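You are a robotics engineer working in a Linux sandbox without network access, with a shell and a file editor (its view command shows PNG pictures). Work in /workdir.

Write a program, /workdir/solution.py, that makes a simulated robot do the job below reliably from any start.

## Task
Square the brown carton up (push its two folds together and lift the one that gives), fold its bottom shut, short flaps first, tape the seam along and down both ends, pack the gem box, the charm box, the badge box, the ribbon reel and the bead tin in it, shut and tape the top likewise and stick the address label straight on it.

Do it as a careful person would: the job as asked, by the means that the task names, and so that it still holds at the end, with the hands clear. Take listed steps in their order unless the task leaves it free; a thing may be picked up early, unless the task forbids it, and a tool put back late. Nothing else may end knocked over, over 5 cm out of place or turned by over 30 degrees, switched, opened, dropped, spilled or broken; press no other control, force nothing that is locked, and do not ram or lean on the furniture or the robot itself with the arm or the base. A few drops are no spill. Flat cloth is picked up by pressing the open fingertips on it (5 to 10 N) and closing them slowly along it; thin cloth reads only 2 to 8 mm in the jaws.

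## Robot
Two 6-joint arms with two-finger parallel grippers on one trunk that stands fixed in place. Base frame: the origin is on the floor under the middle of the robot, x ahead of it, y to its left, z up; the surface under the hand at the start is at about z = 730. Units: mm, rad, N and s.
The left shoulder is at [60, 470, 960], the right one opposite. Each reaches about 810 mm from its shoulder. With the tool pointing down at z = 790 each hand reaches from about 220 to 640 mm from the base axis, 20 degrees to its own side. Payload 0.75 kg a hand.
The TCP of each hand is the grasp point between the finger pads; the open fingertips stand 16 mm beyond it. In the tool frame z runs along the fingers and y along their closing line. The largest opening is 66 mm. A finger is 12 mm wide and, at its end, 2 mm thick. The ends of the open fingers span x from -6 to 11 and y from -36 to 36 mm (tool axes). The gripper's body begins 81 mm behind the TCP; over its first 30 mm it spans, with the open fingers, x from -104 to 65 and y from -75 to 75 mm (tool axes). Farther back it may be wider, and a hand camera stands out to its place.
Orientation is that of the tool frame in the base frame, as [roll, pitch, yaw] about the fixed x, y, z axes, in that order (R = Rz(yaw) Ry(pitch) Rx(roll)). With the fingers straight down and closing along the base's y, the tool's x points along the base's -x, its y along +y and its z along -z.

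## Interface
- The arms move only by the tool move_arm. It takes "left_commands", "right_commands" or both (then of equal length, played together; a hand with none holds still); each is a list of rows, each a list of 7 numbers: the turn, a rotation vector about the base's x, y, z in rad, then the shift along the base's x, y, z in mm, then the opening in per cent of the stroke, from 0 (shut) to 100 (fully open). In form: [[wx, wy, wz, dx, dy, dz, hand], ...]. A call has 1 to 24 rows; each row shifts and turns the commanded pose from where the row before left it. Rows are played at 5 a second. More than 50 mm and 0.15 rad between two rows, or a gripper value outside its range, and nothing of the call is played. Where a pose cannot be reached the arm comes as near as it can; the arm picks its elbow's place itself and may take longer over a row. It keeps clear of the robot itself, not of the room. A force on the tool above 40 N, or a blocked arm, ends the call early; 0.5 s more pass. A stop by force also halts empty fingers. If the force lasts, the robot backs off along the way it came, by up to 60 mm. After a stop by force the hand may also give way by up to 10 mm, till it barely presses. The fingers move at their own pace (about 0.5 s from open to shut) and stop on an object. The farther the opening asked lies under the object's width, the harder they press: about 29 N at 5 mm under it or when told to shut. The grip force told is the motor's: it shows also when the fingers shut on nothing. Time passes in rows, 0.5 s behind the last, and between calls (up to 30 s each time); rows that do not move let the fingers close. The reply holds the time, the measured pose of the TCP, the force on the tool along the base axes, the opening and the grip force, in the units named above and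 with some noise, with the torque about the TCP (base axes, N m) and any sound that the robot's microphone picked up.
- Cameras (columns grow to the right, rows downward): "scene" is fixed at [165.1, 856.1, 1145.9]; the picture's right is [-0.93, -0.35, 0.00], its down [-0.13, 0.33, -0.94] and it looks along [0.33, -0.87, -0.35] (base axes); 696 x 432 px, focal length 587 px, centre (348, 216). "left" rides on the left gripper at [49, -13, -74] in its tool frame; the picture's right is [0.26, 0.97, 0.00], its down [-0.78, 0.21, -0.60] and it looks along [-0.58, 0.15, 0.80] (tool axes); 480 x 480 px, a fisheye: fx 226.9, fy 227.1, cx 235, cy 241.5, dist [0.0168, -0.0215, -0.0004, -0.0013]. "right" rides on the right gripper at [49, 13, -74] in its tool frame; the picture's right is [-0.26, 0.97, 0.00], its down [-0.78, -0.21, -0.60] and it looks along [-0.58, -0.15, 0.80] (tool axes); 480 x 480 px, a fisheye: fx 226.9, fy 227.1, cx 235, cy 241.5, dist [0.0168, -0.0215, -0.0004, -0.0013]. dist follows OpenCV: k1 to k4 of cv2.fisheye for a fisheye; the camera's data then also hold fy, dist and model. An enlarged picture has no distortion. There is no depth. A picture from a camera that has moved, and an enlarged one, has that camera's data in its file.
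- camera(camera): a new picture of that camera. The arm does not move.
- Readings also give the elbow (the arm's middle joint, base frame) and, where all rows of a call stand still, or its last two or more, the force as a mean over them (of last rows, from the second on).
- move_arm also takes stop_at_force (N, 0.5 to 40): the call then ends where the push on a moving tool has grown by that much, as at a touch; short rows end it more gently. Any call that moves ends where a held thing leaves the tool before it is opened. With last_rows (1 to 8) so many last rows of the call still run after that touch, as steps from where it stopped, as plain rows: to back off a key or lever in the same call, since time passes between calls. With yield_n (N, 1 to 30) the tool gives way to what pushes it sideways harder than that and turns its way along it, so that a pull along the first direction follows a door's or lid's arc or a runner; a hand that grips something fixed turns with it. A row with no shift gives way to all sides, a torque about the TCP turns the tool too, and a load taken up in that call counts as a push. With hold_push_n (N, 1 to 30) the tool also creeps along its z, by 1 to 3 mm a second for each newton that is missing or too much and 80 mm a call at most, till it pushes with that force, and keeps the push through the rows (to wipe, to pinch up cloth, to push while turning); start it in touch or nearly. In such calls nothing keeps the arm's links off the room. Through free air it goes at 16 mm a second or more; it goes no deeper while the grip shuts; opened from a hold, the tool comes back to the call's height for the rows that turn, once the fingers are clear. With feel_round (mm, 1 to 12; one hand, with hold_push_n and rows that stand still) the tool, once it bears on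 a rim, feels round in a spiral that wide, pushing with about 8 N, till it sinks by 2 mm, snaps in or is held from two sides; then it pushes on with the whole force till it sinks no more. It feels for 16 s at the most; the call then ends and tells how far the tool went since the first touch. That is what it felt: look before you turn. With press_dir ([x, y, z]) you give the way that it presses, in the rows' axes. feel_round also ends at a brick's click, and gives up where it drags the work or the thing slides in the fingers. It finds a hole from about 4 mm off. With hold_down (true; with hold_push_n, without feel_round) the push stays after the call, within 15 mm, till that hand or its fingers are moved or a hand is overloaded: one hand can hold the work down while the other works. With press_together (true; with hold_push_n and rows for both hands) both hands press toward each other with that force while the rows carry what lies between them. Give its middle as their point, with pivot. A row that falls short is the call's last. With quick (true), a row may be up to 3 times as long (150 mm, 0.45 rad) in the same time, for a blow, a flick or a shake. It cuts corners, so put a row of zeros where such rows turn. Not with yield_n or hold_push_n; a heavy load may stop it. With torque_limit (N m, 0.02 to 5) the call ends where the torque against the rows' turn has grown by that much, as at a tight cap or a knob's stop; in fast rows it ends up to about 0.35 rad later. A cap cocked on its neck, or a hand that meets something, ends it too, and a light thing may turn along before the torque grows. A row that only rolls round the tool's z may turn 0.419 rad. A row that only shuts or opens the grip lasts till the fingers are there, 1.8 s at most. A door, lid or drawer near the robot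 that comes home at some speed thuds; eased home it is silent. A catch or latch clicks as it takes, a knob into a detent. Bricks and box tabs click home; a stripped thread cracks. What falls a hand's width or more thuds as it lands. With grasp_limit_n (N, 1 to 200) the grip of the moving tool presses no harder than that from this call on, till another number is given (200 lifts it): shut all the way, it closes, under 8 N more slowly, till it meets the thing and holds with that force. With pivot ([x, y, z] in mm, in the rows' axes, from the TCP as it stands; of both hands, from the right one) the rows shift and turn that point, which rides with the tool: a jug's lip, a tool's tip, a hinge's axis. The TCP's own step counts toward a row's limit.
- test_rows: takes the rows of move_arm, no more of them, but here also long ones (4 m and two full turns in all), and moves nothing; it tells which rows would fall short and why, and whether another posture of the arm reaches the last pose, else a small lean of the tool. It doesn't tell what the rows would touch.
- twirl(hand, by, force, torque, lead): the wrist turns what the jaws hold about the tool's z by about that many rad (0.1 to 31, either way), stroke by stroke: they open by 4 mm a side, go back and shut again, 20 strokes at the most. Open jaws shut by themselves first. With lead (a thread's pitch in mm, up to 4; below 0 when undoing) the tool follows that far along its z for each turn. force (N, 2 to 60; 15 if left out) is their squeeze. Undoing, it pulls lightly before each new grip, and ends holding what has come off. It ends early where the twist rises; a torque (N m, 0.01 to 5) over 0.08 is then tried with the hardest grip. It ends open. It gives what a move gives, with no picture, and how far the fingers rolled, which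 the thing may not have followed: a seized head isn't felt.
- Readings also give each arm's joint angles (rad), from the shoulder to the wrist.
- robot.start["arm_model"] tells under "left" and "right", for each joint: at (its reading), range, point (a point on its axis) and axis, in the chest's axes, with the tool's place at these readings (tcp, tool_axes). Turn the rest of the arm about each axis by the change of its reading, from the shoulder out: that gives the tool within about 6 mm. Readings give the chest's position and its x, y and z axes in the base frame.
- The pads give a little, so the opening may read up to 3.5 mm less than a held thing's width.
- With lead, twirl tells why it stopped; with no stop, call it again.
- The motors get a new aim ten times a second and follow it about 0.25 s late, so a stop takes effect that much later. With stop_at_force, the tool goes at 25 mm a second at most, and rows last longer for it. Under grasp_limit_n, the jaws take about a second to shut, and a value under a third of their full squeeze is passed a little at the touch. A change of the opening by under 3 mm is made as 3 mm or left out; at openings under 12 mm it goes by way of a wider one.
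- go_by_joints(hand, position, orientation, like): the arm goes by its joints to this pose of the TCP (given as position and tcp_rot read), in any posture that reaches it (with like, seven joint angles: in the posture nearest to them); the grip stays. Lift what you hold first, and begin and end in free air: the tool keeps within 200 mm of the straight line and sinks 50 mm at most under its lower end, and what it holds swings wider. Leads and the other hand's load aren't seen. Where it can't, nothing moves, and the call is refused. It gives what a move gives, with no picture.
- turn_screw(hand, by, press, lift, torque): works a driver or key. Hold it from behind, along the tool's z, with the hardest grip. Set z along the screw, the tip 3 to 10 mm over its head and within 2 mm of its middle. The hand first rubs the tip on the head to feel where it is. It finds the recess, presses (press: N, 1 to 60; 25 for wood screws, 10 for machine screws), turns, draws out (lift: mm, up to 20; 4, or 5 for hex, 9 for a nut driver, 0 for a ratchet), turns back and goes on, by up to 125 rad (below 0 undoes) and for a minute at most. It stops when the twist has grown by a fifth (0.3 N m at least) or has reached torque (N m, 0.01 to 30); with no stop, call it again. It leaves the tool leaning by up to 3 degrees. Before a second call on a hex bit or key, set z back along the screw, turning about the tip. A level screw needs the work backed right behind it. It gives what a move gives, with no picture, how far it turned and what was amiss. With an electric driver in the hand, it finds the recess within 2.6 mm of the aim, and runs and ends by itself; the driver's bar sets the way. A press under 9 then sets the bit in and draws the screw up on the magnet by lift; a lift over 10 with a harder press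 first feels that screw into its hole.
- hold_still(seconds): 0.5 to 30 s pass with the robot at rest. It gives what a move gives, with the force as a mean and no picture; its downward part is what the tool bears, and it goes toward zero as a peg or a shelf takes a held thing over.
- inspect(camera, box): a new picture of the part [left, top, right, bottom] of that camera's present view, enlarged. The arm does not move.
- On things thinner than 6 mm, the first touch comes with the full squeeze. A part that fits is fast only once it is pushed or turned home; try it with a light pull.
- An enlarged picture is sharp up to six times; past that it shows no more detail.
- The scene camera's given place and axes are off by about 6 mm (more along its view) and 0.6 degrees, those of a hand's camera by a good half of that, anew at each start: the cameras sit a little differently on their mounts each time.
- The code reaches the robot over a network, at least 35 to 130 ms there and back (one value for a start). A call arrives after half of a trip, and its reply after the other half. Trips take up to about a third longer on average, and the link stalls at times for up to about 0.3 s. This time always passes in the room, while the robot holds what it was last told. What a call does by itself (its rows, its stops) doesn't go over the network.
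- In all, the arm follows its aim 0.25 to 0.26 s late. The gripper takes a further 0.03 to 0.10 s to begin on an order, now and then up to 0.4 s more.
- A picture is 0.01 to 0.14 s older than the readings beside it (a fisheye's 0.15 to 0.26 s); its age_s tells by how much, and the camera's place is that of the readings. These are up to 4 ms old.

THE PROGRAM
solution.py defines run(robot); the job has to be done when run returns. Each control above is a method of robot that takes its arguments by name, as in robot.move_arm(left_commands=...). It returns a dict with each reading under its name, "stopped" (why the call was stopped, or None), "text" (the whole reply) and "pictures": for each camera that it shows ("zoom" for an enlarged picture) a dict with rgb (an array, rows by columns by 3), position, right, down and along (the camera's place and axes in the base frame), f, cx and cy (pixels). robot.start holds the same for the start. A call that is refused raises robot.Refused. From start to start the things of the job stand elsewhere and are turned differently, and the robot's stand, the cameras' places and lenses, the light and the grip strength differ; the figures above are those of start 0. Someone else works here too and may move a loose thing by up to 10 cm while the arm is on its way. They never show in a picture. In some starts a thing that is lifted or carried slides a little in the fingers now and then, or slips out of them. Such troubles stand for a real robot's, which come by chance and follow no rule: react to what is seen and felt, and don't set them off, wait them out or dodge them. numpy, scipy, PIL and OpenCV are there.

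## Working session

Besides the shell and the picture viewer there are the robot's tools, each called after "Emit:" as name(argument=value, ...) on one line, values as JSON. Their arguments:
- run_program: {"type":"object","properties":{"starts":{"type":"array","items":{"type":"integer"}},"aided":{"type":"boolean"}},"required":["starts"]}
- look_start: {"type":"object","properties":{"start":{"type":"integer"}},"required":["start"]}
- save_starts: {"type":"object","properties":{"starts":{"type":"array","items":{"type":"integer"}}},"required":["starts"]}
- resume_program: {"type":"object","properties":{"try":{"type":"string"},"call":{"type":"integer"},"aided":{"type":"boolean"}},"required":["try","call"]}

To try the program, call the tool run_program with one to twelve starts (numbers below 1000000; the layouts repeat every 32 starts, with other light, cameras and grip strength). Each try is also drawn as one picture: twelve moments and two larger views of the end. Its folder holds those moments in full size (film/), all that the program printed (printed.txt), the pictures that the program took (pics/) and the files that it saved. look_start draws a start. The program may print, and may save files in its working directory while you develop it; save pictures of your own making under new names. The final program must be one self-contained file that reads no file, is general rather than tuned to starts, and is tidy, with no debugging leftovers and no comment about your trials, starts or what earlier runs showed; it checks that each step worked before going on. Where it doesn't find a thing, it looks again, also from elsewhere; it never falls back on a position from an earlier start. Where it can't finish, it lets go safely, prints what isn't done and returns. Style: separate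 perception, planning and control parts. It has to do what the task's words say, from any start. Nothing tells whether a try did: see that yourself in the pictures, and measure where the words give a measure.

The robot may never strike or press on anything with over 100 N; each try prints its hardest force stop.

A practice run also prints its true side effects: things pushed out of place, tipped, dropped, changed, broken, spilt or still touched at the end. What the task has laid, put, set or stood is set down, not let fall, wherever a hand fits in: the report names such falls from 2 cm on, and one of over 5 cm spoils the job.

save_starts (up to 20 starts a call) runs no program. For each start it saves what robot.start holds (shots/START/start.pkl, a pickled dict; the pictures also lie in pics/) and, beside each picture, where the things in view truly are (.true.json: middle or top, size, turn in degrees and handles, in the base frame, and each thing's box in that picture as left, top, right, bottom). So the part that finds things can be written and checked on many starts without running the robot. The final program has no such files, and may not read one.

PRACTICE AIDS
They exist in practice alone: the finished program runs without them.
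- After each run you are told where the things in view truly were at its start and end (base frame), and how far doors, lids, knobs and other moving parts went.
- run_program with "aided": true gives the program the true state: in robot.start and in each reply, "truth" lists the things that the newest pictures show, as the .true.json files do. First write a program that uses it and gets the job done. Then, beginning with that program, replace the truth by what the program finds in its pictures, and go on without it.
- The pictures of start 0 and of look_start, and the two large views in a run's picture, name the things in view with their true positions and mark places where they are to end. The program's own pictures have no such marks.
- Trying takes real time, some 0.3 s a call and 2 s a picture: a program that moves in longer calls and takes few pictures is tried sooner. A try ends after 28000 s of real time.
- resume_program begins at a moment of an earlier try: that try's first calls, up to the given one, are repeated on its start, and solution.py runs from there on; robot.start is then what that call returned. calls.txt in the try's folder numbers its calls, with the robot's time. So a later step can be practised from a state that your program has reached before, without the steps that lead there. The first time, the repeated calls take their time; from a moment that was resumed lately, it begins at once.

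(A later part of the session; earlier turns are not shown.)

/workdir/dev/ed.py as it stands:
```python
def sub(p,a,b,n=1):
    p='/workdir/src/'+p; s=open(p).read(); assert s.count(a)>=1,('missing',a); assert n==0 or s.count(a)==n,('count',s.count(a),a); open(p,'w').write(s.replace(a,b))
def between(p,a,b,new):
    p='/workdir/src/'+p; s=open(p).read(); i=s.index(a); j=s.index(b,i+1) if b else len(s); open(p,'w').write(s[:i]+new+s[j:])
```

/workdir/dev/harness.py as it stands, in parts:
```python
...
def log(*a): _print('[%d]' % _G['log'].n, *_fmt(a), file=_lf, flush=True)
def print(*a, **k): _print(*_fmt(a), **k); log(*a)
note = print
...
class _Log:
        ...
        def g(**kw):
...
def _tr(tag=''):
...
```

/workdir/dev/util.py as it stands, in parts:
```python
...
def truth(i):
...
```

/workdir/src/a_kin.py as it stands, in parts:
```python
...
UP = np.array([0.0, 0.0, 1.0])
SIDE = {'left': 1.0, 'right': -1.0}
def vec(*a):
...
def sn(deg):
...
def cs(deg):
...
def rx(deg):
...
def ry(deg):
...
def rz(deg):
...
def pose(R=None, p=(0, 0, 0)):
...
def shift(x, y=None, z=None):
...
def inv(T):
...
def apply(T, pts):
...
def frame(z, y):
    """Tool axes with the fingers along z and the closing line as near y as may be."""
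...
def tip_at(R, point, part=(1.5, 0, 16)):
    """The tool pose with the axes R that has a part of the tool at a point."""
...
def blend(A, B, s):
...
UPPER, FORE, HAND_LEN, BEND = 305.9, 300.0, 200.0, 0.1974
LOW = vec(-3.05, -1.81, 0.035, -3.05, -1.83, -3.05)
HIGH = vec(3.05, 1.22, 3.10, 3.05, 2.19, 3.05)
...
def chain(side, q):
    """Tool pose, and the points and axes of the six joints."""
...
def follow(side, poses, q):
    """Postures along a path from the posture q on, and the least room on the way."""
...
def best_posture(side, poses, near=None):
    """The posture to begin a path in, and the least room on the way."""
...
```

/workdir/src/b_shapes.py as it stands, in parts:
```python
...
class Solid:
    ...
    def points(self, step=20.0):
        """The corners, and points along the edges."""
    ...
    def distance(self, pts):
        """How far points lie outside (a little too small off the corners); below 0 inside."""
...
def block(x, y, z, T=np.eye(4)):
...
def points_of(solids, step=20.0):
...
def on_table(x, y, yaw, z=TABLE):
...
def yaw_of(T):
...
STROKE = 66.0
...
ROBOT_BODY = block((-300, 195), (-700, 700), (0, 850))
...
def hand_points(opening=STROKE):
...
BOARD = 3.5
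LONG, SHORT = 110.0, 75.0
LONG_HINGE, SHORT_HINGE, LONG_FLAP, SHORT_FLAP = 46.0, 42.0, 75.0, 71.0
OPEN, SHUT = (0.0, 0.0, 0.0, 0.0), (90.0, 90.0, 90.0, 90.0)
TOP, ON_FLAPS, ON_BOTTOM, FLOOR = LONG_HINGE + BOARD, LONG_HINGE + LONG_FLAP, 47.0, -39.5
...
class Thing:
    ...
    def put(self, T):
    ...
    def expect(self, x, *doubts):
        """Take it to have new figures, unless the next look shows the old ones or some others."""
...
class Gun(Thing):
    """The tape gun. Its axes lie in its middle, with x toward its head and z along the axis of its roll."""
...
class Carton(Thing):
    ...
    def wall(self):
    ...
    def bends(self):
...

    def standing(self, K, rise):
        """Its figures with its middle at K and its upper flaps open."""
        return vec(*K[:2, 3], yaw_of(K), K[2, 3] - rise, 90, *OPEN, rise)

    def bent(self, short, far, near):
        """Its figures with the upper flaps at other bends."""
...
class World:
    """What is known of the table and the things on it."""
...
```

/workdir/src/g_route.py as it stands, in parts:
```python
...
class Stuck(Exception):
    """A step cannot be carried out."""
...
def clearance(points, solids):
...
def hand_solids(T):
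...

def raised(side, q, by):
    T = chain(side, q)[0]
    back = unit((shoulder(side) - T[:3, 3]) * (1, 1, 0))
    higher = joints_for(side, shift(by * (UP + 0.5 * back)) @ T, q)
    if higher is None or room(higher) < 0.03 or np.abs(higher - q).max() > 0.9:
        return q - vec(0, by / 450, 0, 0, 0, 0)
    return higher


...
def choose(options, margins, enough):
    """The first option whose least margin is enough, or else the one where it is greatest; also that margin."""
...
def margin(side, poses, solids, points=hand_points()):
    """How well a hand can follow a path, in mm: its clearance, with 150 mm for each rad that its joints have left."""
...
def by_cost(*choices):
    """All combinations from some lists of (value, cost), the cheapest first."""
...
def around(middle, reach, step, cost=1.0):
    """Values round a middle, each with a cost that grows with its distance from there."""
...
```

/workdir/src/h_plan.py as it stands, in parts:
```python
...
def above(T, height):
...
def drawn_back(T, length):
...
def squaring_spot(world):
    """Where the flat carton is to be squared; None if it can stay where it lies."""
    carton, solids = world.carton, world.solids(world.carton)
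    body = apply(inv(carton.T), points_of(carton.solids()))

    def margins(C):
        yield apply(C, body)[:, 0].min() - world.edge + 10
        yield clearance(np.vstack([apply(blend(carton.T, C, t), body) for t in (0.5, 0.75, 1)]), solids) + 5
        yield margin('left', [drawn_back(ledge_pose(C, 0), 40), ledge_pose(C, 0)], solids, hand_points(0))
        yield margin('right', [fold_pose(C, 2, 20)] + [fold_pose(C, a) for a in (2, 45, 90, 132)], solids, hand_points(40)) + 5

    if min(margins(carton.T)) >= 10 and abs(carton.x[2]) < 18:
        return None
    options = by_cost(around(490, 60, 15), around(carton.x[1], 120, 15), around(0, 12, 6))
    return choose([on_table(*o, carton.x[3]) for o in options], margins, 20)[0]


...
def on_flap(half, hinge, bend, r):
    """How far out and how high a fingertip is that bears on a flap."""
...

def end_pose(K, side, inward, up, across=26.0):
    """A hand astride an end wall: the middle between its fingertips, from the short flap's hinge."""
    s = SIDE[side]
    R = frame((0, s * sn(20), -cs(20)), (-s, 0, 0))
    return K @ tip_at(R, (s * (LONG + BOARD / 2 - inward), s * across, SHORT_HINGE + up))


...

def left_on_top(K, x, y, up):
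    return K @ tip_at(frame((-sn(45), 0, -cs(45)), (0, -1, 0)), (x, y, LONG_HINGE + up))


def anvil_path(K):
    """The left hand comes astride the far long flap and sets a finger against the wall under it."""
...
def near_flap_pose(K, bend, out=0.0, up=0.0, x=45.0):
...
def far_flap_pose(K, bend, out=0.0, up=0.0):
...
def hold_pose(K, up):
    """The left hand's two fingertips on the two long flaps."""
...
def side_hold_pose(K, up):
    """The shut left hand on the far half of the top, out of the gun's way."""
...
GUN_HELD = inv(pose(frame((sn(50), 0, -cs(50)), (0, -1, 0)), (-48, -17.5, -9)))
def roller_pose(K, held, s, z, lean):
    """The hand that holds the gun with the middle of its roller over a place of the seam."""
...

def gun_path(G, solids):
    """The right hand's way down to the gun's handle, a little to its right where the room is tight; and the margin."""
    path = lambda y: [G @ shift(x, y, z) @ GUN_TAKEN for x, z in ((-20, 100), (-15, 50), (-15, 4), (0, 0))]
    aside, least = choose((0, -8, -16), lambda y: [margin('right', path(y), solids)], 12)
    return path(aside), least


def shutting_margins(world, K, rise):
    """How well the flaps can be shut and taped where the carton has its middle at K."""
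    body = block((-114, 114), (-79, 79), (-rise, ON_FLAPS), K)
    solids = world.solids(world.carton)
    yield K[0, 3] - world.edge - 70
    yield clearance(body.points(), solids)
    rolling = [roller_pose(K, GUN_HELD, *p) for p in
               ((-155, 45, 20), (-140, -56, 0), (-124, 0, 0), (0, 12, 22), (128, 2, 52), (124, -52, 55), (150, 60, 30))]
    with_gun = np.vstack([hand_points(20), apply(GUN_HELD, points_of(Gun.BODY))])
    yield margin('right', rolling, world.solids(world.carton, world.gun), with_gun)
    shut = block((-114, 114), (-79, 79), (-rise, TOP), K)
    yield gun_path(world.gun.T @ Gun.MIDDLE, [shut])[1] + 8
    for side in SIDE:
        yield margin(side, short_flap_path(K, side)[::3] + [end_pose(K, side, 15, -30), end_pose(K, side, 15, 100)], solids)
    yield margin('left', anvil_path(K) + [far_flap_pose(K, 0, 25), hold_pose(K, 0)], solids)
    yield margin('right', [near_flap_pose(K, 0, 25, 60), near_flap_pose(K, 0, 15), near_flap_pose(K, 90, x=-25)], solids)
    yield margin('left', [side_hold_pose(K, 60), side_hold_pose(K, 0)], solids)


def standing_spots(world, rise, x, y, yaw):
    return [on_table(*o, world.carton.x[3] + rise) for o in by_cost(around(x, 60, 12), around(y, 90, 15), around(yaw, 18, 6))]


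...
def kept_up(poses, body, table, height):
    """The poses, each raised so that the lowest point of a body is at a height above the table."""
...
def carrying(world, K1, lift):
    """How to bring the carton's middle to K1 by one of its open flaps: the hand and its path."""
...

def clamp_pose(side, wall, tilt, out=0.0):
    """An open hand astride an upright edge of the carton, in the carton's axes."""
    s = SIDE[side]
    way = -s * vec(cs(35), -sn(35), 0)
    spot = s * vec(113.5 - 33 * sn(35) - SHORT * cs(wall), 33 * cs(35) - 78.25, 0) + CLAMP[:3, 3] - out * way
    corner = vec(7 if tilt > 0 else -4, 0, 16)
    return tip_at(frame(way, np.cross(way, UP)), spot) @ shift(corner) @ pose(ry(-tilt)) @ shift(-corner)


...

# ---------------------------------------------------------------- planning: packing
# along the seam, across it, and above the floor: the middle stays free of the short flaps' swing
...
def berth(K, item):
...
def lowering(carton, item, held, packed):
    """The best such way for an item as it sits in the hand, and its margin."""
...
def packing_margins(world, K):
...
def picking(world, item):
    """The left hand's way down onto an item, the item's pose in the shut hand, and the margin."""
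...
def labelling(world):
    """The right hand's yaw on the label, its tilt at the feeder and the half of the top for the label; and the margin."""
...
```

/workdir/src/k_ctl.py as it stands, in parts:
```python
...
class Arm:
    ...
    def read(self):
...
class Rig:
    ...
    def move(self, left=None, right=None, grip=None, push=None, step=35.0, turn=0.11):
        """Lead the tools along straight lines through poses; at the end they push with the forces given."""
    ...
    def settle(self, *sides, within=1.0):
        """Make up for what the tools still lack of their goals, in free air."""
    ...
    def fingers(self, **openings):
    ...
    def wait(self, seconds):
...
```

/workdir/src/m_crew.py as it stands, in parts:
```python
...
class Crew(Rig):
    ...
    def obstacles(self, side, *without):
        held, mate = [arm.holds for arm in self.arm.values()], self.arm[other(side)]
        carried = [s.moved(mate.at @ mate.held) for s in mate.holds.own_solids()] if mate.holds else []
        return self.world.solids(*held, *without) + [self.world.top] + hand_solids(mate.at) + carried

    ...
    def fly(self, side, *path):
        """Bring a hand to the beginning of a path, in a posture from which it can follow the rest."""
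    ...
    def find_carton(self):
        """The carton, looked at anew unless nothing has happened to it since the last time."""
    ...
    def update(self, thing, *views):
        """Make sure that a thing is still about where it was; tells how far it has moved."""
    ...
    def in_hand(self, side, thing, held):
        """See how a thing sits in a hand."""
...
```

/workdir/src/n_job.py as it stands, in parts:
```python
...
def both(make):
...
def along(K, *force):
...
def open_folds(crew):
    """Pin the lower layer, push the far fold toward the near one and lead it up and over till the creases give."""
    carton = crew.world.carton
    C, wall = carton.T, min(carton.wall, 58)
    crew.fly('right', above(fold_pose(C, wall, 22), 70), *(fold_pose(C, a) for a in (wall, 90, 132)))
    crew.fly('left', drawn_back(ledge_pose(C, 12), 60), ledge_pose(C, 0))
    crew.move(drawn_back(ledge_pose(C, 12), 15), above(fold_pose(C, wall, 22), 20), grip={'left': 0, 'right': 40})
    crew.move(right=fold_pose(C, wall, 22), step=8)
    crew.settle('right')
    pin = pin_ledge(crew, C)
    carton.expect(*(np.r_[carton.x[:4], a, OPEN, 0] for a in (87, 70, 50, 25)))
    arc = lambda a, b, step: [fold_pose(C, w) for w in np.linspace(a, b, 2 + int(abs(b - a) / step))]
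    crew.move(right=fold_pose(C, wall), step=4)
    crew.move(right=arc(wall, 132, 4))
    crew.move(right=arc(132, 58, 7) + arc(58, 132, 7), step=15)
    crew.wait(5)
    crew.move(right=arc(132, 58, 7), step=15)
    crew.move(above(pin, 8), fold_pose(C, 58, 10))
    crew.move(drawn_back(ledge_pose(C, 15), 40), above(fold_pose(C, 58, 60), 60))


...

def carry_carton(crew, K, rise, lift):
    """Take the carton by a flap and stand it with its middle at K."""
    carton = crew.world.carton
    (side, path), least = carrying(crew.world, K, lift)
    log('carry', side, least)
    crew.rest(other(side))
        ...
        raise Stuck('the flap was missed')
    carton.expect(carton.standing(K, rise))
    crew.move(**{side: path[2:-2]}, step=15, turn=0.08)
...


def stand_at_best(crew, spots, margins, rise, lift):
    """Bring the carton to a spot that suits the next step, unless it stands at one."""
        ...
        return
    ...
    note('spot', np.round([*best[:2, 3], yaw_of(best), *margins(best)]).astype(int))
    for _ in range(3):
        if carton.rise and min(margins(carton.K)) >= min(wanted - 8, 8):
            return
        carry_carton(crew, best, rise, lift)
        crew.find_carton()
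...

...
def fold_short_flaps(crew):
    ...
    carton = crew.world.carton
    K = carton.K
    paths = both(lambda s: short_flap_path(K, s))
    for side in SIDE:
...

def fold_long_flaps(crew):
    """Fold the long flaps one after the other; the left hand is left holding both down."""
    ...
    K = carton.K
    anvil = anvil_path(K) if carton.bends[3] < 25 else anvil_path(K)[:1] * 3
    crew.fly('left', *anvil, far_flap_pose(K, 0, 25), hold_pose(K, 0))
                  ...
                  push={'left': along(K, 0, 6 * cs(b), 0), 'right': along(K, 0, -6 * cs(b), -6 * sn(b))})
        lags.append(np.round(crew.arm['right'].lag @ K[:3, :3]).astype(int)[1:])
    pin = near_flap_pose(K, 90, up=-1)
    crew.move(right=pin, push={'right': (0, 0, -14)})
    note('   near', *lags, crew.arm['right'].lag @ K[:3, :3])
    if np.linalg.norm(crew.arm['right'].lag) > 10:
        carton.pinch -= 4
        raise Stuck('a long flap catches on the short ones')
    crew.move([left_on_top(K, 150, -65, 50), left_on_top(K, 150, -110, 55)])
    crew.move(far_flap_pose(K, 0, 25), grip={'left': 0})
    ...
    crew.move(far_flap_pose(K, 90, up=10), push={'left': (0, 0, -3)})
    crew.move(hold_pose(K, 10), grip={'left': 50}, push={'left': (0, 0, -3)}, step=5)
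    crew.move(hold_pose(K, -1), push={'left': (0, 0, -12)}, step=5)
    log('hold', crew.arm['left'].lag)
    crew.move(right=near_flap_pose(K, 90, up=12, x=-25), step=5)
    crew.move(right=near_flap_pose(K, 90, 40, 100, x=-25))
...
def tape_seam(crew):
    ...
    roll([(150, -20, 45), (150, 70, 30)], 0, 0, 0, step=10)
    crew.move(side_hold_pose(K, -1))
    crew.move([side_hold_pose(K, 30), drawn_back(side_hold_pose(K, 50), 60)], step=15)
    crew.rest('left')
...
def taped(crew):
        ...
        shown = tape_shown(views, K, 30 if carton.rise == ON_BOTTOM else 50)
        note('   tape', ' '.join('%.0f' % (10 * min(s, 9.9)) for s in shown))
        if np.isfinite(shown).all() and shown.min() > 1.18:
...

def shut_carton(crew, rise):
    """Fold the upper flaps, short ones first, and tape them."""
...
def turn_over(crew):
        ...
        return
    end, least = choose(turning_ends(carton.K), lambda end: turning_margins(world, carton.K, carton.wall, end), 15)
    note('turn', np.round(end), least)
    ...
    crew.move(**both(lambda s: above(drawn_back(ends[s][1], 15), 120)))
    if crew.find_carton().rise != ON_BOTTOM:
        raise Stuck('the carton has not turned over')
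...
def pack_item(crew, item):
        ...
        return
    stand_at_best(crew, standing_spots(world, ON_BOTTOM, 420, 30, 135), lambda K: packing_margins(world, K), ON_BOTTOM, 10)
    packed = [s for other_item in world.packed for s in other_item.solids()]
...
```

```bash
cd /workdir/dev; cp -r ../src /tmp/src_088; cat > /tmp/e.py <<'EOF'
from ed import *
# ---- planning
sub('h_plan.py','''    if min(margins(carton.T)) >= 10 and abs(carton.x[2]) < 18:
        return None
    options = by_cost(around(490, 60, 15), around(carton.x[1], 120, 15), around(0, 12, 6))
    return choose([on_table(*o, carton.x[3]) for o in options], margins, 20)[0]
''','''    here = min(margins(carton.T)) if abs(carton.x[2]) < 18 else -np.inf
    options = by_cost(around(490, 60, 15), around(carton.x[1], 120, 15), around(0, 12, 6))
    best, least = choose([on_table(*o, carton.x[3]) for o in options], margins, 20)
    return None if here >= min(least - 10, 10) else best
''')
between('h_plan.py','def end_pose(','def left_on_top','''def end_pose(K, side, inward, up, across=26.0, tilt=20.0):
    """A hand astride an end wall: the middle between its fingertips, from the short flap's hinge."""
    s = SIDE[side]
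    R = frame((0, s * sn(tilt), -cs(tilt)), (-s, 0, 0))
    return K @ tip_at(R, (s * (LONG + BOARD / 2 - inward), s * across, SHORT_HINGE + up))


def short_flap_path(K, side):
    """The open hand comes from outside a short flap and lays it over with its inner finger."""
    places = [(-75, 55, 0, 34), (-59, 49, 0, 34)]
    for bend in range(0, 81, 10):
        inward, up = on_flap(-BOARD / 2, 0, bend, 49)
        places.append((-inward - 34, up, np.interp(bend, (30, 60, 70, 90), (0, 24, 24, 15)), np.interp(bend, (0, 30), (34, 20))))
    return [end_pose(K, side, *place) for place in places]


def short_flap_exit(K, side):
    return [end_pose(K, side, 15, 25), end_pose(K, side, -25, 50, 10), end_pose(K, side, -75, 55, 0, 34)]


''')
between('h_plan.py','def gun_path(','def gun_path(','') if 0 else None
sub('h_plan.py','def gun_path(G, solids):','''# the roller's way: along the seam, above the top, and the gun's lean
UP_FAR_END = ((-160, 20, 25), (-150, -20, 5), (-140, -48, 0), (-124, -48, 0), (-124, -12, 2))
ONTO_TOP = ((-134, -12, 5), (-134, 24, 22), (-100, 24, 22), (-100, 12, 22))
OFF_TOP = ((112, 16, 42), (126, 14, 52), (130, 2, 60), (130, -12, 63))
DOWN_NEAR_END = ((124, -12, 63), (124, -48, 63), (134, -48, 63), (150, -20, 50), (145, 45, 40))


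def gun_path(G, solids):''')
between('h_plan.py','def shutting_margins','def standing_spots','''def shutting_margins(world, K, rise):
    """How well the flaps can be shut and taped where the carton has its middle at K; it turns a little meanwhile."""
    body = block((-114, 114), (-79, 79), (-rise, ON_FLAPS), K)
    solids = world.solids(world.carton)
    yield K[0, 3] - world.edge - 78
    yield clearance(body.points(), solids)
    later = K @ pose(rz(3))
    rolling = [roller_pose(later, GUN_HELD, *p) for p in UP_FAR_END + ONTO_TOP + OFF_TOP + DOWN_NEAR_END]
    with_gun = np.vstack([hand_points(20), apply(GUN_HELD, points_of(Gun.BODY))])
    yield margin('right', rolling, world.solids(world.carton, world.gun), with_gun)
    shut = block((-114, 114), (-79, 79), (-rise, TOP), later)
    yield gun_path(world.gun.T @ Gun.MIDDLE, [shut])[1] + 3
    for side in SIDE:
        yield margin(side, short_flap_path(K, side)[::2] + [end_pose(K, side, 15, -30), *short_flap_exit(K, side)], solids)
    yield margin('left', anvil_path(K) + [far_flap_pose(K, 0, 25), hold_pose(K, 0)], solids)
    yield margin('right', [near_flap_pose(K, 0, 25, 60), near_flap_pose(K, 0, 15), near_flap_pose(K, 90, x=-25)], solids)
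    yield margin('left', [side_hold_pose(K, 60), side_hold_pose(K, 0)], solids)


''')
sub('h_plan.py','by_cost(around(x, 60, 12), around(y, 90, 15), around(yaw, 18, 6))','by_cost(around(x, 60, 10), around(y, 90, 15), around(yaw, 16, 4))')
between('h_plan.py','def clamp_pose(','# ---------------------------------------------------------------- planning: packing','''def clamp_pose(side, wall, level, tilt, out=0.0):
    """An open hand astride an upright edge of the carton, in the carton's axes."""
    s = SIDE[side]
    way = -s * vec(cs(35), -sn(35), 0)
    spot = s * vec(113.5 - 33 * sn(35) - SHORT * cs(wall), 33 * cs(35) - 78.25, 0) + level * UP - out * way
    corner = vec(7 if tilt > 0 else -4, 0, 16)
    return tip_at(frame(way, np.cross(way, UP)), spot) @ shift(corner) @ pose(ry(-tilt)) @ shift(-corner)


CLAMP = pose(rz(-28.4), (0, 0, -23))


class Lead:
    """The carton's way between two hands that press on opposite upright edges of it, and the hands' ways."""

    def __init__(self, carton, middles, tilts, level, lift):
        self.middles, self.lift = middles, lift
        self.body = apply(inv(carton.K), points_of(carton.solids()))
        self.hands = {s: [K @ clamp_pose(s, carton.wall, level, tilt) for K, tilt in zip(middles, tilts)] for s in SIDE}
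        self.ends = {s: [middles[k] @ clamp_pose(s, carton.wall, level, tilts[k], 45) for k in (0, -1)] for s in SIDE}

    def margins(self, world):
        solids = world.solids(world.carton)
        yield self.middles[-1][0, 3] - world.edge - 55
        yield clearance(np.vstack([apply(above(K, self.lift), self.body) for K in self.middles[1:]]), solids) + 10
        for s in SIDE:
            (first, last), hands = self.ends[s], self.hands[s]
            path = [above(first, 50), first, *(above(T, self.lift) for T in hands[::2]), hands[-1], last]
            yield margin(s, path, solids + [world.top])


def turning_over(world):
    """Half a turn about the line between two opposite upright edges; and its margin."""
    carton, steps = world.carton, np.linspace(0, 1, 13)
    K = carton.K
    body = apply(inv(K), points_of(carton.solids()))

    def lead(end):
        middles = [blend(K @ CLAMP, on_table(*end), t) @ pose(rx(180 * t)) @ inv(CLAMP) for t in steps]
        return Lead(carton, kept_up(middles, body, carton.x[3], 0), [35 * cs(180 * t) for t in steps], CLAMP[2, 3], 20)

    ends = by_cost(around(K[0, 3] + 10, 45, 15), around(K[1, 3] + 45, 60, 15), around(100, 20, 10))
    return choose(map(lead, ends), lambda way: way.margins(world), 15)


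def sliding(world, K1):
    """A way to bring the standing carton's middle to K1 without its flaps; and its margin."""
    carton = world.carton
    level, lift = (CLAMP[2, 3], 8) if carton.rise == ON_FLAPS else (15, 0)
    middles = [blend(carton.K, K1, t) for t in np.linspace(0, 1, 7)]
    return choose([Lead(carton, middles, [tilt] * 7, level, lift) for tilt in (35, 45, 25, 55)], lambda way: way.margins(world), 15)


''')
# ---- control
sub('m_crew.py',"return self.world.solids(*held, *without) + [self.world.top] + hand_solids(mate.at) + carried","return self.world.solids(*held, *without) + [self.world.top, forearm(mate.side, mate.q + mate.offsets), *hand_solids(mate.at), *carried]")
sub('g_route.py','def raised(','''def forearm(side, q):
    elbow, wrist = chain(side, q)[1][2:4]
    return block((-30, 30), (-30, 30), (0, FORE), pose(frame(wrist - elbow, np.cross(UP, wrist - elbow)), elbow))


def raised(''')
# ---- job
sub('n_job.py','''    crew.move(right=arc(wall, 132, 4))
    crew.move(right=arc(132, 58, 7) + arc(58, 132, 7), step=15)
    crew.wait(5)
    crew.move(right=arc(132, 58, 7), step=15)
''','''    crew.move(right=arc(wall, 134, 4))
    for _ in range(2):
        crew.move(right=arc(134, 58, 7) + arc(58, 134, 7), step=15)
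        crew.wait(5)
    crew.move(right=arc(134, 58, 7), step=15)
''')
between('n_job.py','def stand_at_best(','def fold_long_flaps(','''def lead_carton(crew, way, end, rise):
    """Take the carton between both hands and lead it along a way, after which its middle is at `end`."""
    carton, hands, ends, middles = crew.world.carton, way.hands, way.ends, way.middles
    squeeze = lambda K: both(lambda s: along(K @ CLAMP, -8 * SIDE[s], 0, 0))
    for side in SIDE:
        crew.fly(side, above(ends[side][0], 50), ends[side][0], *hands[side])
    carton.expect(carton.standing(end, rise, carton.bends if rise == carton.rise else OPEN))
    crew.move(**both(lambda s: ends[s][0]), grip=both(lambda s: STROKE))
    crew.move(**both(lambda s: blend(hands[s][0], ends[s][0], 0.25)))
    crew.move(**both(lambda s: hands[s][0]), step=5)
    crew.move(**both(lambda s: [hands[s][0]] * 3), push=squeeze(middles[0]))
    crew.move(**both(lambda s: above(hands[s][0], way.lift)), push=squeeze(middles[0]), step=5)
    for k in range(1, len(middles), 3):
        crew.move(**both(lambda s: [above(T, way.lift) for T in hands[s][k:k + 3]]), push=squeeze(middles[k + 2]), step=15, turn=0.08)
    crew.move(**both(lambda s: above(hands[s][-1], -2)), push=squeeze(middles[-1]), step=5)
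    crew.move(**both(lambda s: [above(hands[s][-1], -2)] * 3))
    crew.move(**both(lambda s: above(ends[s][1], 10)), step=10)
    crew.move(**both(lambda s: above(drawn_back(ends[s][1], 15), 60)))


def stand_at_best(crew, spots, margins, rise, enough=8):
    """Bring the carton to a spot that suits the next step, unless it stands at one."""
    carton = crew.find_carton()
    if carton.rise and min(margins(carton.K)) >= enough:
        return
    best, wanted = choose(spots, margins, 20)
    note('spot', np.round([*best[:2, 3], yaw_of(best), *margins(best)]).astype(int))
    for _ in range(3):
        if carton.rise and min(margins(carton.K)) >= min(wanted - 8, enough):
            return
        if carton.bends[2:].max() < 25:
            carry_carton(crew, best, rise)
        else:
            way, least = sliding(crew.world, best)
            note('slide', least)
            lead_carton(crew, way, best, rise)
        crew.find_carton()
    if not carton.rise:
        raise Stuck('the carton does not stay up')


def stand_for_shutting(crew, rise, enough=8):
    world = crew.world
    spots = standing_spots(world, rise, 425, -60 if rise == ON_FLAPS else -45, 144)
    stand_at_best(crew, spots, lambda K: shutting_margins(world, K, rise), rise, enough)


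def fold_short_flaps(crew):
    """Lay both short flaps over and pinch them far in, so that they spring back no further than level."""
    carton = crew.world.carton
    K = carton.K
    paths = both(lambda s: short_flap_path(K, s))
    for side in SIDE:
        crew.fly(side, *paths[side], end_pose(K, side, 15, -30), *short_flap_exit(K, side))
    carton.expect(carton.bent(85, 0, 0))
    crew.move(**both(lambda s: paths[s][:2]), grip=both(lambda s: STROKE))
    crew.move(**both(lambda s: paths[s][2:7]), step=8, push=both(lambda s: along(K, -3.5 * SIDE[s], 0, -2.5)))
    _tr('40')
    crew.move(**both(lambda s: paths[s][7:]), step=8, push=both(lambda s: along(K, -SIDE[s], 0, -4)))
    _tr('80')
    for across in (15, 6, -3):
        crew.move(**both(lambda s: end_pose(K, s, 14, -4, across)), step=5, push=both(lambda s: (0, 0, -4)))
        note('   short', *(crew.arm[s].lag @ K[:3, :3] for s in SIDE)); _tr('95')
        if max(arm.lag[2] for arm in crew.arm.values()) < 7:
            break
        crew.move(**both(lambda s: end_pose(K, s, 14, 18, across - 9)), step=5)
    else:
        raise Stuck('a short flap catches on the walls')
    crew.move(**both(lambda s: end_pose(K, s, 12, -30)), step=8, push=both(lambda s: (0, 0, -2)))
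    for _ in range(3):
        with contextlib.suppress(Slipped):
            crew.fingers(**both(lambda s: carton.pinch))
            break
    crew.wait(0.5)
    widths = [crew.arm[s].width for s in SIDE]
    note('   pinch', widths); _tr()
    crew.fingers(left=STROKE, right=STROKE)
    crew.move(**both(lambda s: short_flap_exit(K, s)), step=20)
    if max(widths) > 40:
        raise Stuck('a short flap does not go in')


''')
sub('n_job.py','''def carry_carton(crew, K, rise, lift):
    """Take the carton by a flap and stand it with its middle at K."""
    carton = crew.world.carton
    (side, path), least = carrying(crew.world, K, lift)''','''def carry_carton(crew, K, rise):
    """Take the carton by a flap and stand it with its middle at K; with things in it, it is only slid."""
    carton = crew.world.carton
    (side, path), least = carrying(crew.world, K, 2 if crew.world.packed else 15)''')
sub('n_job.py','carton.expect(carton.standing(K, rise))','carton.expect(carton.standing(K, rise, carton.bends if carton.rise else OPEN))')
sub('b_shapes.py','''    def standing(self, K, rise):
        """Its figures with its middle at K and its upper flaps open."""
        return vec(*K[:2, 3], yaw_of(K), K[2, 3] - rise, 90, *OPEN, rise)''','''    def standing(self, K, rise, bends):
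        """Its figures with its middle at K."""
        return vec(*K[:2, 3], yaw_of(K), K[2, 3] - rise, 90, *bends, rise)''')
sub('n_job.py','''        lags.append(np.round(crew.arm['right'].lag @ K[:3, :3]).astype(int)[1:])
''','''        lags.append(np.round(crew.arm['right'].lag @ K[:3, :3]).astype(int)[1:])
        if crew.arm['right'].lag @ K[:3, 1] > 8:
            note('   near', *lags)
            carton.pinch -= 4
            raise Stuck('a long flap catches on the short ones')
''')
sub('n_job.py','''    if np.linalg.norm(crew.arm['right'].lag) > 10:
        carton.pinch -= 4
        raise Stuck('a long flap catches on the short ones')
''','')
sub('n_job.py','''    anvil = anvil_path(K) if carton.bends[3] < 25''','''    if carton.bends[2:].min() > 75:
        crew.fly('left', hold_pose(K, 50), hold_pose(K, 0))
        return hold_down(crew, K)
    anvil = anvil_path(K) if carton.bends[3] < 25''')
sub('n_job.py','''    crew.move(hold_pose(K, 10), grip={'left': 50}, push={'left': (0, 0, -3)}, step=5)
    crew.move(hold_pose(K, -1), push={'left': (0, 0, -12)}, step=5)
    log('hold', crew.arm['left'].lag)
''','''    hold_down(crew, K)
''')
sub('n_job.py','def fold_long_flaps(crew):','''def hold_down(crew, K):
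    """Set the left hand's two fingertips on the two long flaps."""
    crew.move(hold_pose(K, 10), grip={'left': 50}, push={'left': (0, 0, -3)}, step=5)
    crew.move(hold_pose(K, -1), push={'left': (0, 0, -12)}, step=5)
    log('hold', crew.arm['left'].lag)
    if abs(crew.arm['left'].lag[2]) > 8:
        raise Stuck('the long flaps do not lie level')


def fold_long_flaps(crew):''')
between('n_job.py',"    K = carton.K\n    held = GUN_HELD","    crew.move(side_hold_pose(K, -1))\n",'''    K, arm = carton.K, crew.arm['right']
    crew.fly('right', *(roller_pose(K, GUN_HELD, *p) for p in UP_FAR_END + ONTO_TOP + OFF_TOP + DOWN_NEAR_END))
    held = crew.in_hand('right', world.gun, GUN_HELD)
    note('   gun', world.gun.match.share, apply(held, Gun.ROLLER) - apply(GUN_HELD, Gun.ROLLER))

    def roll(path, force=(0, 0, 0), step=5):
        crew.move(right=[roller_pose(K, held, *p) for p in path], push={'right': along(K, *force)}, step=step)
        lag = apply(inv(K) @ arm.at @ held, Gun.ROLLER) - apply(inv(K) @ arm.goal @ held, Gun.ROLLER)
        log('   roll', path[-1], lag)
        if arm.width < 10 or np.linalg.norm(lag) > 35:
            raise Stuck('the tape gun has caught')

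    hold = crew.arm['left'].goal
    crew.move(hold, push={'left': (0, 0, -17)})
    roll(UP_FAR_END[:3], step=15)
    crew.settle('right')
    roll(UP_FAR_END[3:4], (7.5, 0, 0))
    roll(UP_FAR_END[4:], (7.5, 0, 0))
    roll(ONTO_TOP[:3], step=6)
    roll(ONTO_TOP[3:], (0, 0, -9), step=3)
    roll([(-45, 12, 22)], (0, 0, -9))
    crew.move(hold)
    crew.move([above(hold, 30), left_on_top(K, 150, -110, 65)], step=15, grip={'left': 0})
    for s in (0, 50, 100):
        roll([(s, 12, 26 + s / 10)], (0, 0, -9))
    crew.fly('left', side_hold_pose(K @ shift(0, -20, 0), 50), side_hold_pose(K, 0))
    crew.move(side_hold_pose(K, 15), step=15)
    crew.move(side_hold_pose(K, -1), push={'left': (0, 0, -15)}, step=5)
    roll(OFF_TOP, step=4)
    top, low, off, *away = DOWN_NEAR_END
    for press, stroke in ((top, low), (low, top)):
        roll([press], (-8, 0, 0), step=2)
        roll([stroke], (-8, 0, 0))
        roll([off], step=8)
    roll(away, step=10)
''')
between('n_job.py',"        note('   tape'","def shut_carton",'''        note('   tape', ' '.join('%.0f' % (100 * s) if s < 1.5 else '?' if s > 90 else '+' for s in shown))
        if np.isfinite(shown).all() and shown.min() > 1.25:
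            break
    return shown.min() > 1.12


''')
sub('n_job.py','''    for _ in range(3):
        fold_long_flaps(crew)
''','''    for _ in range(3):
        stand_for_shutting(crew, rise, 0)
        fold_long_flaps(crew)
''')
between('n_job.py',"    end, least = choose(turning_ends","    if crew.find_carton().rise != ON_BOTTOM",'''    way, least = turning_over(world)
    note('turn', way.middles[-1][:2, 3], least)
    lead_carton(crew, way, way.middles[-1] @ pose(rx(180)), ON_BOTTOM)
''')
sub('n_job.py','lambda K: packing_margins(world, K), ON_BOTTOM, 10)','lambda K: packing_margins(world, K), ON_BOTTOM)')
EOF
python3 /tmp/e.py; cat known.json | head -c 600; cat > lay.py <<'EOF'
exec(open('/workdir/dev/u2.py').read())
KNOWN=json.load(open('/workdir/dev/known.json')) if os.path.exists('/workdir/dev/known.json') else {}
def layout(i):
    T=truth(i); T.update(KNOWN.get(str(i),{})); w=World(); w.table=730.0
    if 'brown carton' not in T or 'address label' not in T or any(t.name not in T for t in w.items): return None
    c=T['brown carton']; l=T['address label']
    if 'red tape gun' in T: g=T['red tape gun']['centre']
    else: g=(min((449,499,549),key=lambda x:abs(x-39-c['centre'][0]-25)),min(range(-381,-180,50),key=lambda y:abs(y+361-(0.7*c['centre'][1]+0.3*(l['centre'][1]+520)))))
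    w.edge=g[0]-201; w.gun.x=vec(*g[:2],2,730)
    w.board=block((-3,300),(g[1]+45,g[1]+525),(-50,400),pose(ry(30),(w.edge+390,0,730)))
    w.carton.x=vec(*c['centre'][:2],c['yaw']+90,730,2,0,0,0,0,0)
    w.label.x=vec(*l['centre'][:2],l['yaw']+90,730)
    for t in w.items: t.x=vec(*T[t.name]['centre'][:2],T[t.name]['yaw'],730)
    return w
EOF
cat > p1.py <<'EOF'
exec(open("lay.py").read()); np.set_printoptions(legacy="1.25")
np.set_printoptions(precision=0)
d=lambda T:'(%.0f,%.0f,%.0f)'%(*T[:2,3],yaw_of(T))
I=lambda g:np.round(list(g)).astype(int)
for i in map(int,sys.argv[1:]):
    w=layout(i)
    if not w: print(i,'incomplete'); continue
    t0=time.time(); c=w.carton; print(i,'E',w.edge,'gun',w.gun.x[1],'from',d(c.T),end=' ')
    C=squaring_spot(w); print('sq',C is not None and d(C),end='')
    if C is not None: c.put(C)
    c.x[4]=87
    K,m=choose(standing_spots(w,ON_FLAPS,425,-60,144),lambda K:shutting_margins(w,K,ON_FLAPS),20); print(' shut',d(K),I(shutting_margins(w,K,ON_FLAPS)),end='')
    (s,h),m=carrying(w,K,15); print(' carry',s,'%.0f'%m); c.x=c.standing(shift(5,-12,0)@K@pose(rz(6)),ON_FLAPS,SHUT)
    print('   slide %.0f'%sliding(w,K)[1],end='')
    e,m=turning_over(w); K=e.middles[-1]@pose(rx(180)); print(' flip',d(K),I(e.margins(w)),end='')
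    c.x=c.standing(K,ON_BOTTOM,OPEN); c.x[3]=730
    K,m=choose(standing_spots(w,ON_BOTTOM,420,30,135),lambda K:packing_margins(w,K),20); print(' pack',d(K),I(packing_margins(w,K)),end='')
    (s,h),m=carrying(w,K,15); print(' carry',s,'%.0f'%m,end=''); c.x=c.standing(K,ON_BOTTOM,OPEN); packed=[]; print(' items',end='')
    for it in w.items:
        way,held,m=picking(w,it); wy,m2=lowering(c,it,held,packed); print(' %.0f/%.0f/%.0f'%(m,m2,margin("left",wy,[ROBOT_BODY])),end=''); it.put(berth(K,it)); packed+=it.solids(); w.loose.remove(it)
    K,m=choose(standing_spots(w,ON_BOTTOM,425,-45,144),lambda K:shutting_margins(w,K,ON_BOTTOM),20); (s,h),m=carrying(w,K,2); c.x=c.standing(shift(5,-12,0)@K@pose(rz(4)),ON_BOTTOM,SHUT)
    print('\n   top',d(K),I(shutting_margins(w,K,ON_BOTTOM)),'carry %.0f slide %.0f'%(m,sliding(w,K)[1]),'label',vec(*labelling(w)[0],labelling(w)[1]),'%.0fs'%(time.time()-t0))
EOF
python3 p1.py 20 0 10 15
```

```text
{"3": {"brown carton": {"centre": [384.0, 59.0, 732.0], "yaw": -96.0}, "gem box": {"centre": [659.0, 331.0, 744.0], "yaw": 94.0}, "charm box": {"centre": [564.0, 140.0, 745.0], "yaw": -97.0}, "badge box": {"centre": [390.0, 361.0, 742.0], "yaw": 51.0}, "ribbon reel": {"centre": [526.0, 383.0, 744.0], "yaw": -166.0}, "bead tin": {"centre": [419.0, 257.0, 743.0], "yaw": -93.0}, "address label": {"centre": [586.0, -508.0, 805.0], "yaw": -66.0}, "red tape gun": {"centre": [449.0, -331.0, 759.0], "yaw": 2.0}, "label feeder": {"centre": [610.0, -498.0, 767.0], "yaw": -66.0}, "carton leaflet": {"cent20 E 348.0 gun -181.0 from (497,153,0) sq False shut (449,-45,144) [31 13  8 -4 15 -1 32 61 49] carry left -1Traceback (most recent call last):
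  File "/tmp/e.py", line 1, in <module>
    from ed import *
ModuleNotFoundError: No module named 'ed'
Traceback (most recent call last):
  File "/workdir/dev/p1.py", line 13, in <module>
    (s,h),m=carrying(w,K,15); print(' carry',s,'%.0f'%m); c.x=c.standing(shift(5,-12,0)@K@pose(rz(6)),ON_FLAPS,SHUT)
                                                              ~~~~~~~~~~^^^^^^^^^^^^^^^^^^^^^^^^^^^^^^^^^^^^^^^^^^^^
TypeError: Carton.standing() takes 3 positional arguments but 4 were given
```

```bash
cd /workdir/dev; PYTHONPATH=. python3 /tmp/e.py && python3 p1.py 20 0 10 15
```

```text
20 E 348.0 gun -181.0 from (497,153,0) sq False shut (455,-30,144) [29 17 12 12 48 12 28 64 53] carry left -1
   slide 15 flip (455,3,72) [52 22 41 -9] pack (430,60,131) [ 27 101  36  21  49] carry left 53 items 23/6/22 24/7/22 52/7/28 35/7/43 30/9/23
   top (435,-30,144) [ 9 28 -3  1 55 19 14 29 65] carry 35 slide 3 label [-20.  35.   1.  17.] 12s
0 E 248 gun -331.0 from (394,4,20) sq (490,19,-12) shut (425,-60,144) [99 61 40 36 43 51 39 53 58] carry left 31
   slide 21 flip (440,-27,62) [137  69  24   8] pack (360,30,147) [57 26 20 23 65] carry left 33 items 40/6/27 23/7/67 29/7/69 34/7/41 29/9/21
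   top (425,-45,144) [99 61 -3 36 45 60 19 24 64] carry 31 slide 16 label [-20.  25.   1.  22.] 16s
10 E 248.0 gun -181.0 from (441,167,-1) sq (490,167,-12) shut (385,15,152) [59 15 14 60 49 19 50 62 77] carry left 28
   slide -9 flip (400,48,72) [ 97  15 -26  -1] pack (420,60,135) [117  46  95  24  55] carry left 29 items 29/6/25 34/7/34 44/7/39 35/7/44 23/9/25
   top (405,-75,140) [79 -1 -3 -2 37 -1 18 12 56] carry 1 slide 3 label [-10.  25.   1.  23.] 14s
15 E 248.0 gun -381.0 from (410,-20,0) sq (490,-20,-12) shut (425,-60,144) [99 47 40 22 43 51 39 53 58] carry left 31
   slide 21 flip (440,-27,62) [137  48  26  10] pack (360,120,151) [57 27 -6 64 63] carry left 2 items -61/8/65 21/7/66 21/7/83 30/7/72 4/8/71
   top (425,-45,144) [99 61 -3 22 45 60 19 24 64] carry 31 slide 16 label [-20.  30.   1.  22.] 18s
```

```bash
cd /workdir/dev; cat >> lay.py <<'EOF'
def why(side,path,solids,pts=hand_points()):
    q,l=best_posture(side,path)
    if q is None: print('  unreachable start'); return
    out=[]
    for k,T in enumerate(path):
        if k:
            qs,_=follow(side,between(path[k-1:k+1],60,0.2),q)
            if qs is None: out.append('X'); break
            q=qs[-1]
        r={'lo%d'%(q-LOW).argmin():(q-LOW).min(),'hi%d'%(HIGH-q).argmin():(HIGH-q).min(),'reach':(604-(UPPER+FORE)*math.cos((q[2]-BEND)/2))/150,'sing':abs(q[4])-0.1}
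        r={a:150*b for a,b in r.items()}
        for i,s in enumerate(solids): r['s%d'%i]=s.distance(apply(T,pts)).min()
        a=min(r,key=r.get); out.append('%s=%.0f'%(a,r[a]))
    print('  ',side,'%.0f'%(150*l),' '.join(out))
I=lambda g:np.round(list(g)).astype(int)
np.set_printoptions(legacy="1.25",precision=0)
EOF
cat > p2.py <<'EOF'
exec(open("lay.py").read())
w=layout(20); c=w.carton
with_gun = np.vstack([hand_points(20), apply(GUN_HELD, points_of(Gun.BODY))])
for p,rise in (((425,-45,147),ON_BOTTOM),((425,-45,155),ON_BOTTOM),((425,-45,140),ON_BOTTOM),((450,-30,147),ON_FLAPS)):
    K=on_table(*p,730+rise); why('right',[roller_pose(K, GUN_HELD, *p) for p in UP_FAR_END + ONTO_TOP + OFF_TOP + DOWN_NEAR_END],w.solids(c,w.gun),with_gun)
for i,p in ((20,(460,-42,150)),(0,(430,-72,150)),(10,(390,3,158))):
    w=layout(i); c=w.carton; c.x=c.standing(on_table(*p,851),ON_FLAPS,SHUT)
    e,m=turning_over(w); print(i,e.middles[-1][:2,3],I(e.margins(w)),[t.name for t in w.loose[1:]])
    for s in SIDE:
        (first, last), hands = e.ends[s], e.hands[s]
        why(s,[above(first, 50), first, *(above(T, e.lift) for T in hands[::2]), hands[-1], last],w.solids(c)+[w.top])
EOF
python3 p2.py
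```

```text
   right 37 s2=66 s2=63 s2=60 s2=62 s2=69 s2=69 sing=84 sing=85 sing=79 s0=69 s0=51 s0=35 s0=22 s0=24 s0=-3 s0=-3 s0=27 reach=58
   right 50 sing=77 reach=52 reach=50 reach=59 reach=53 reach=57 sing=84 sing=81 sing=75 s0=64 s0=46 s0=31 s0=16 s0=20 s0=-3 s0=-3 s0=22 s0=51
   right -1350 s2=70 s2=59 s2=42 s2=51 s2=70 s2=71 sing=88 sing=92 sing=87 reach=42 reach=17 reach=2 X
   right 13 reach=45 reach=20 reach=24 reach=31 reach=20 reach=23 reach=42 reach=49 reach=55 reach=38 reach=27 reach=23 reach=23 reach=27 reach=33 reach=27 reach=27 reach=13
20 [455.   3.] [52 22 41 -9] ['tape gun', 'address label', 'gem box', 'charm box', 'badge box', 'ribbon reel', 'bead tin']
   left 43 sing=46 lo5=52 sing=43 s7=84 s7=75 s7=51 s0=51 sing=83 s7=61 s7=50 s7=41
   right -7 reach=35 s5=-9 s5=11 lo4=-4 lo4=-2 s2=20 s2=58 s2=69 s2=33 s2=13 s2=12
0 [440. -27.] [137  69  24   8] ['tape gun', 'address label', 'gem box', 'charm box', 'badge box', 'ribbon reel', 'bead tin']
   left 35 sing=36 lo5=36 sing=35 s7=76 s7=74 s7=24 s0=62 sing=83 s7=61 s7=41 s7=41
   right 12 lo4=47 s4=8 s2=28 lo4=18 lo4=13 s2=20 s2=54 s2=69 s2=33 s2=20 s2=13
10 [400.  48.] [ 97  15 -26  -1] ['tape gun', 'address label', 'gem box', 'charm box', 'badge box', 'ribbon reel', 'bead tin']
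   left -10 lo5=-5 s0=-26 lo5=-8 s0=18 s0=11 s0=-14 s0=16 s0=47 s9=63 s9=46 s9=43
   right 4 s5=41 s5=-1 s5=26 lo4=7 lo4=8 s2=20 s2=54 s2=66 s2=33 s2=13 s2=13
```

```bash
cd /workdir/dev; cat > /tmp/e.py <<'EOF'
from ed import *
sub('h_plan.py','DOWN_NEAR_END = ((124, -12, 63), (124, -48, 63), (134, -48, 63), (150, -20, 50), (145, 45, 40))','DOWN_NEAR_END = ((124, -12, 63), (124, -32, 61), (124, -48, 56), (134, -48, 56), (148, -20, 50), (135, 40, 40))')
sub('n_job.py','''    top, low, off, *away = DOWN_NEAR_END
    for press, stroke in ((top, low), (low, top)):
        roll([press], (-8, 0, 0), step=2)
        roll([stroke], (-8, 0, 0))
        roll([off], step=8)
    roll(away, step=10)
''','''    *wall, off = DOWN_NEAR_END[:4]
    for press, *stroke in (wall, wall[::-1]):
        roll([press], (-8, 0, 0), step=2)
        roll(stroke, (-8, 0, 0))
        roll([(off[0], *stroke[-1][1:])], step=8)
    roll(DOWN_NEAR_END[4:], step=10)
''')
sub('h_plan.py','def clamp_pose(side, wall, level, tilt, out=0.0):','def clamp_pose(side, wall, level, tilt):')
sub('h_plan.py',' + level * UP - out * way',' + level * UP')
sub('h_plan.py','''        self.ends = {s: [middles[k] @ clamp_pose(s, carton.wall, level, tilts[k], 45) for k in (0, -1)] for s in SIDE}
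''','')
sub('h_plan.py','''            (first, last), hands = self.ends[s], self.hands[s]
            path = [above(first, 50), first, *(above(T, self.lift) for T in hands[::2]), hands[-1], last]
''','''            first, *_, last = hands = self.hands[s]
            path = [drawn_back(first, 55), first, *(above(T, self.lift) for T in hands[::2]), last, drawn_back(last, 55)]
''')
sub('h_plan.py','''    def lead(end):
        middles = [blend(K @ CLAMP, on_table(*end), t) @ pose(rx(180 * t)) @ inv(CLAMP) for t in steps]
        return Lead(carton, kept_up(middles, body, carton.x[3], 0), [35 * cs(180 * t) for t in steps], CLAMP[2, 3], 20)

    ends = by_cost(around(K[0, 3] + 10, 45, 15), around(K[1, 3] + 45, 60, 15), around(100, 20, 10))
    return choose(map(lead, ends), lambda way: way.margins(world), 15)
''','''    def lead(x, y, axis, tilt):
        middles = [blend(K @ CLAMP, on_table(x, y, axis), t) @ pose(rx(180 * t)) @ inv(CLAMP) for t in steps]
        tilts = [(tilt if t < 0.5 else 35) * cs(180 * t) for t in steps]
        return Lead(carton, kept_up(middles, body, carton.x[3], 0), tilts, CLAMP[2, 3], 20)

    options = by_cost(around(K[0, 3] + 10, 40, 20), around(K[1, 3] + 45, 60, 20), around(100, 20, 10), around(35, 8, 8, 0.3))
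    return choose(itertools.starmap(lead, options), lambda way: way.margins(world), 12)
''')
sub('h_plan.py','''    yield margin('left', [side_hold_pose(K, 60), side_hold_pose(K, 0)], solids)
''','''    yield margin('left', [side_hold_pose(K, 60), side_hold_pose(K, 0)], solids)
    for side in SIDE if rise == ON_FLAPS else ():
        clamps = [later @ pose(rz(3)) @ clamp_pose(side, 90, CLAMP[2, 3], tilt) for tilt in (27, 43)]
        yield max(margin(side, [drawn_back(T, 55), T], solids) for T in clamps) + 5
''')
between('n_job.py','    carton, hands, ends, middles = crew','def stand_at_best','''    carton, hands, middles = crew.world.carton, way.hands, way.middles
    squeeze = lambda K: both(lambda s: along(K @ CLAMP, -8 * SIDE[s], 0, 0))
    for side in SIDE:
        crew.fly(side, drawn_back(hands[side][0], 55), *hands[side])
    carton.expect(carton.standing(end, rise, carton.bends if rise == carton.rise else OPEN))
    crew.fingers(left=STROKE, right=STROKE)
    crew.move(**both(lambda s: drawn_back(hands[s][0], 15)), step=15)
    crew.settle(*SIDE, within=2)
    crew.move(**both(lambda s: hands[s][0]), step=5)
    crew.move(**both(lambda s: [hands[s][0]] * 3), push=squeeze(middles[0]))
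    crew.move(**both(lambda s: above(hands[s][0], way.lift)), push=squeeze(middles[0]), step=5)
    for k in range(1, len(middles), 3):
        crew.move(**both(lambda s: [above(T, way.lift) for T in hands[s][k:k + 3]]), push=squeeze(middles[k + 2]), step=15, turn=0.08)
    crew.move(**both(lambda s: above(hands[s][-1], -2)), push=squeeze(middles[-1]), step=5)
    crew.move(**both(lambda s: [above(hands[s][-1], -2)] * 3))
    crew.move(**both(lambda s: above(drawn_back(hands[s][-1], 20), -10)), step=5)
    crew.move(**both(lambda s: drawn_back(hands[s][-1], 55)), step=15)


''')
EOF
PYTHONPATH=. python3 /tmp/e.py && python3 p1.py 20 0 10 15; python3 - <<'EOF'
exec(open("/workdir/dev/lay.py").read())
w=layout(15); print([(t.name,t.x[:3]) for t in w.items], w.board.T[:3,3], w.board.outline)
EOF
```

```text
20 E 348.0 gun -181.0 from (497,153,0) sq False shut (455,-30,144) [29 17 16 12 48 12 28 64 53 56 19] carry left -1
   slide 15 flip (430,-57,52) [27  7 23  4] pack (430,60,131) [ 27 101  36  21  49] carry left 26 items 23/6/22 24/7/22 52/7/28 35/7/43 30/9/23
   top (445,-15,148) [19 31 21 18 56 21 19 37 70] carry 43 slide 13 label [-30.  35.   1.   9.] 14s
0 E 248 gun -331.0 from (394,4,20) sq (490,19,-12) shut (425,-60,144) [99 61 46 36 43 51 39 53 58 41 36] carry left 31
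   slide 31 flip (440,-27,52) [137  69  12  13] pack (360,30,147) [57 26 20 23 65] carry left 35 items 40/6/27 23/7/67 29/7/69 34/7/41 29/9/21
   top (435,-60,144) [109  53  21  36  54  61  21  25  55] carry 51 slide 26 label [-20.  25.   1.  22.] 11s
10 E 248.0 gun -181.0 from (441,167,-1) sq (490,167,-12) shut (365,-30,144) [39  9 13 17 39 73 41 46 90 12 19] carry left 17
   slide 6 flip (380,3,52) [77 20  8 14] pack (420,60,135) [117  46  95  24  55] carry left 29 items 29/6/25 34/7/34 44/7/39 35/7/44 23/9/25
   top (425,15,152) [99  6  7 65 32  8 24 40 74] carry 22 slide 2 label [-30.  30.   1.  15.] 14s
15 E 248.0 gun -381.0 from (410,-20,0) sq (490,-20,-12) shut (425,-60,144) [99 47 46 22 43 51 39 53 58 22 36] carry left 31
   slide 31 flip (440,-27,52) [137  57  12  13] pack (360,120,151) [57 27 -6 64 63] carry left 2 items -61/8/65 21/7/66 21/7/83 30/7/72 4/8/71
   top (435,-60,144) [109  53  21  22  54  61  21  25  55] carry 48 slide 26 label [-20.  30.   1.  22.] 13s
[('gem box', array([331., 149., 173.])), ('charm box', array([296., 335.,  89.])), ('badge box', array([385., 370., -43.])), ('ribbon reel', array([521., 327.,  79.])), ('bead tin', array([437., 219., -29.]))] [638.   0. 730.] [[  -3. -336.]
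 [ 300. -336.]
 [ 300.  144.]
 [  -3.  144.]]
```

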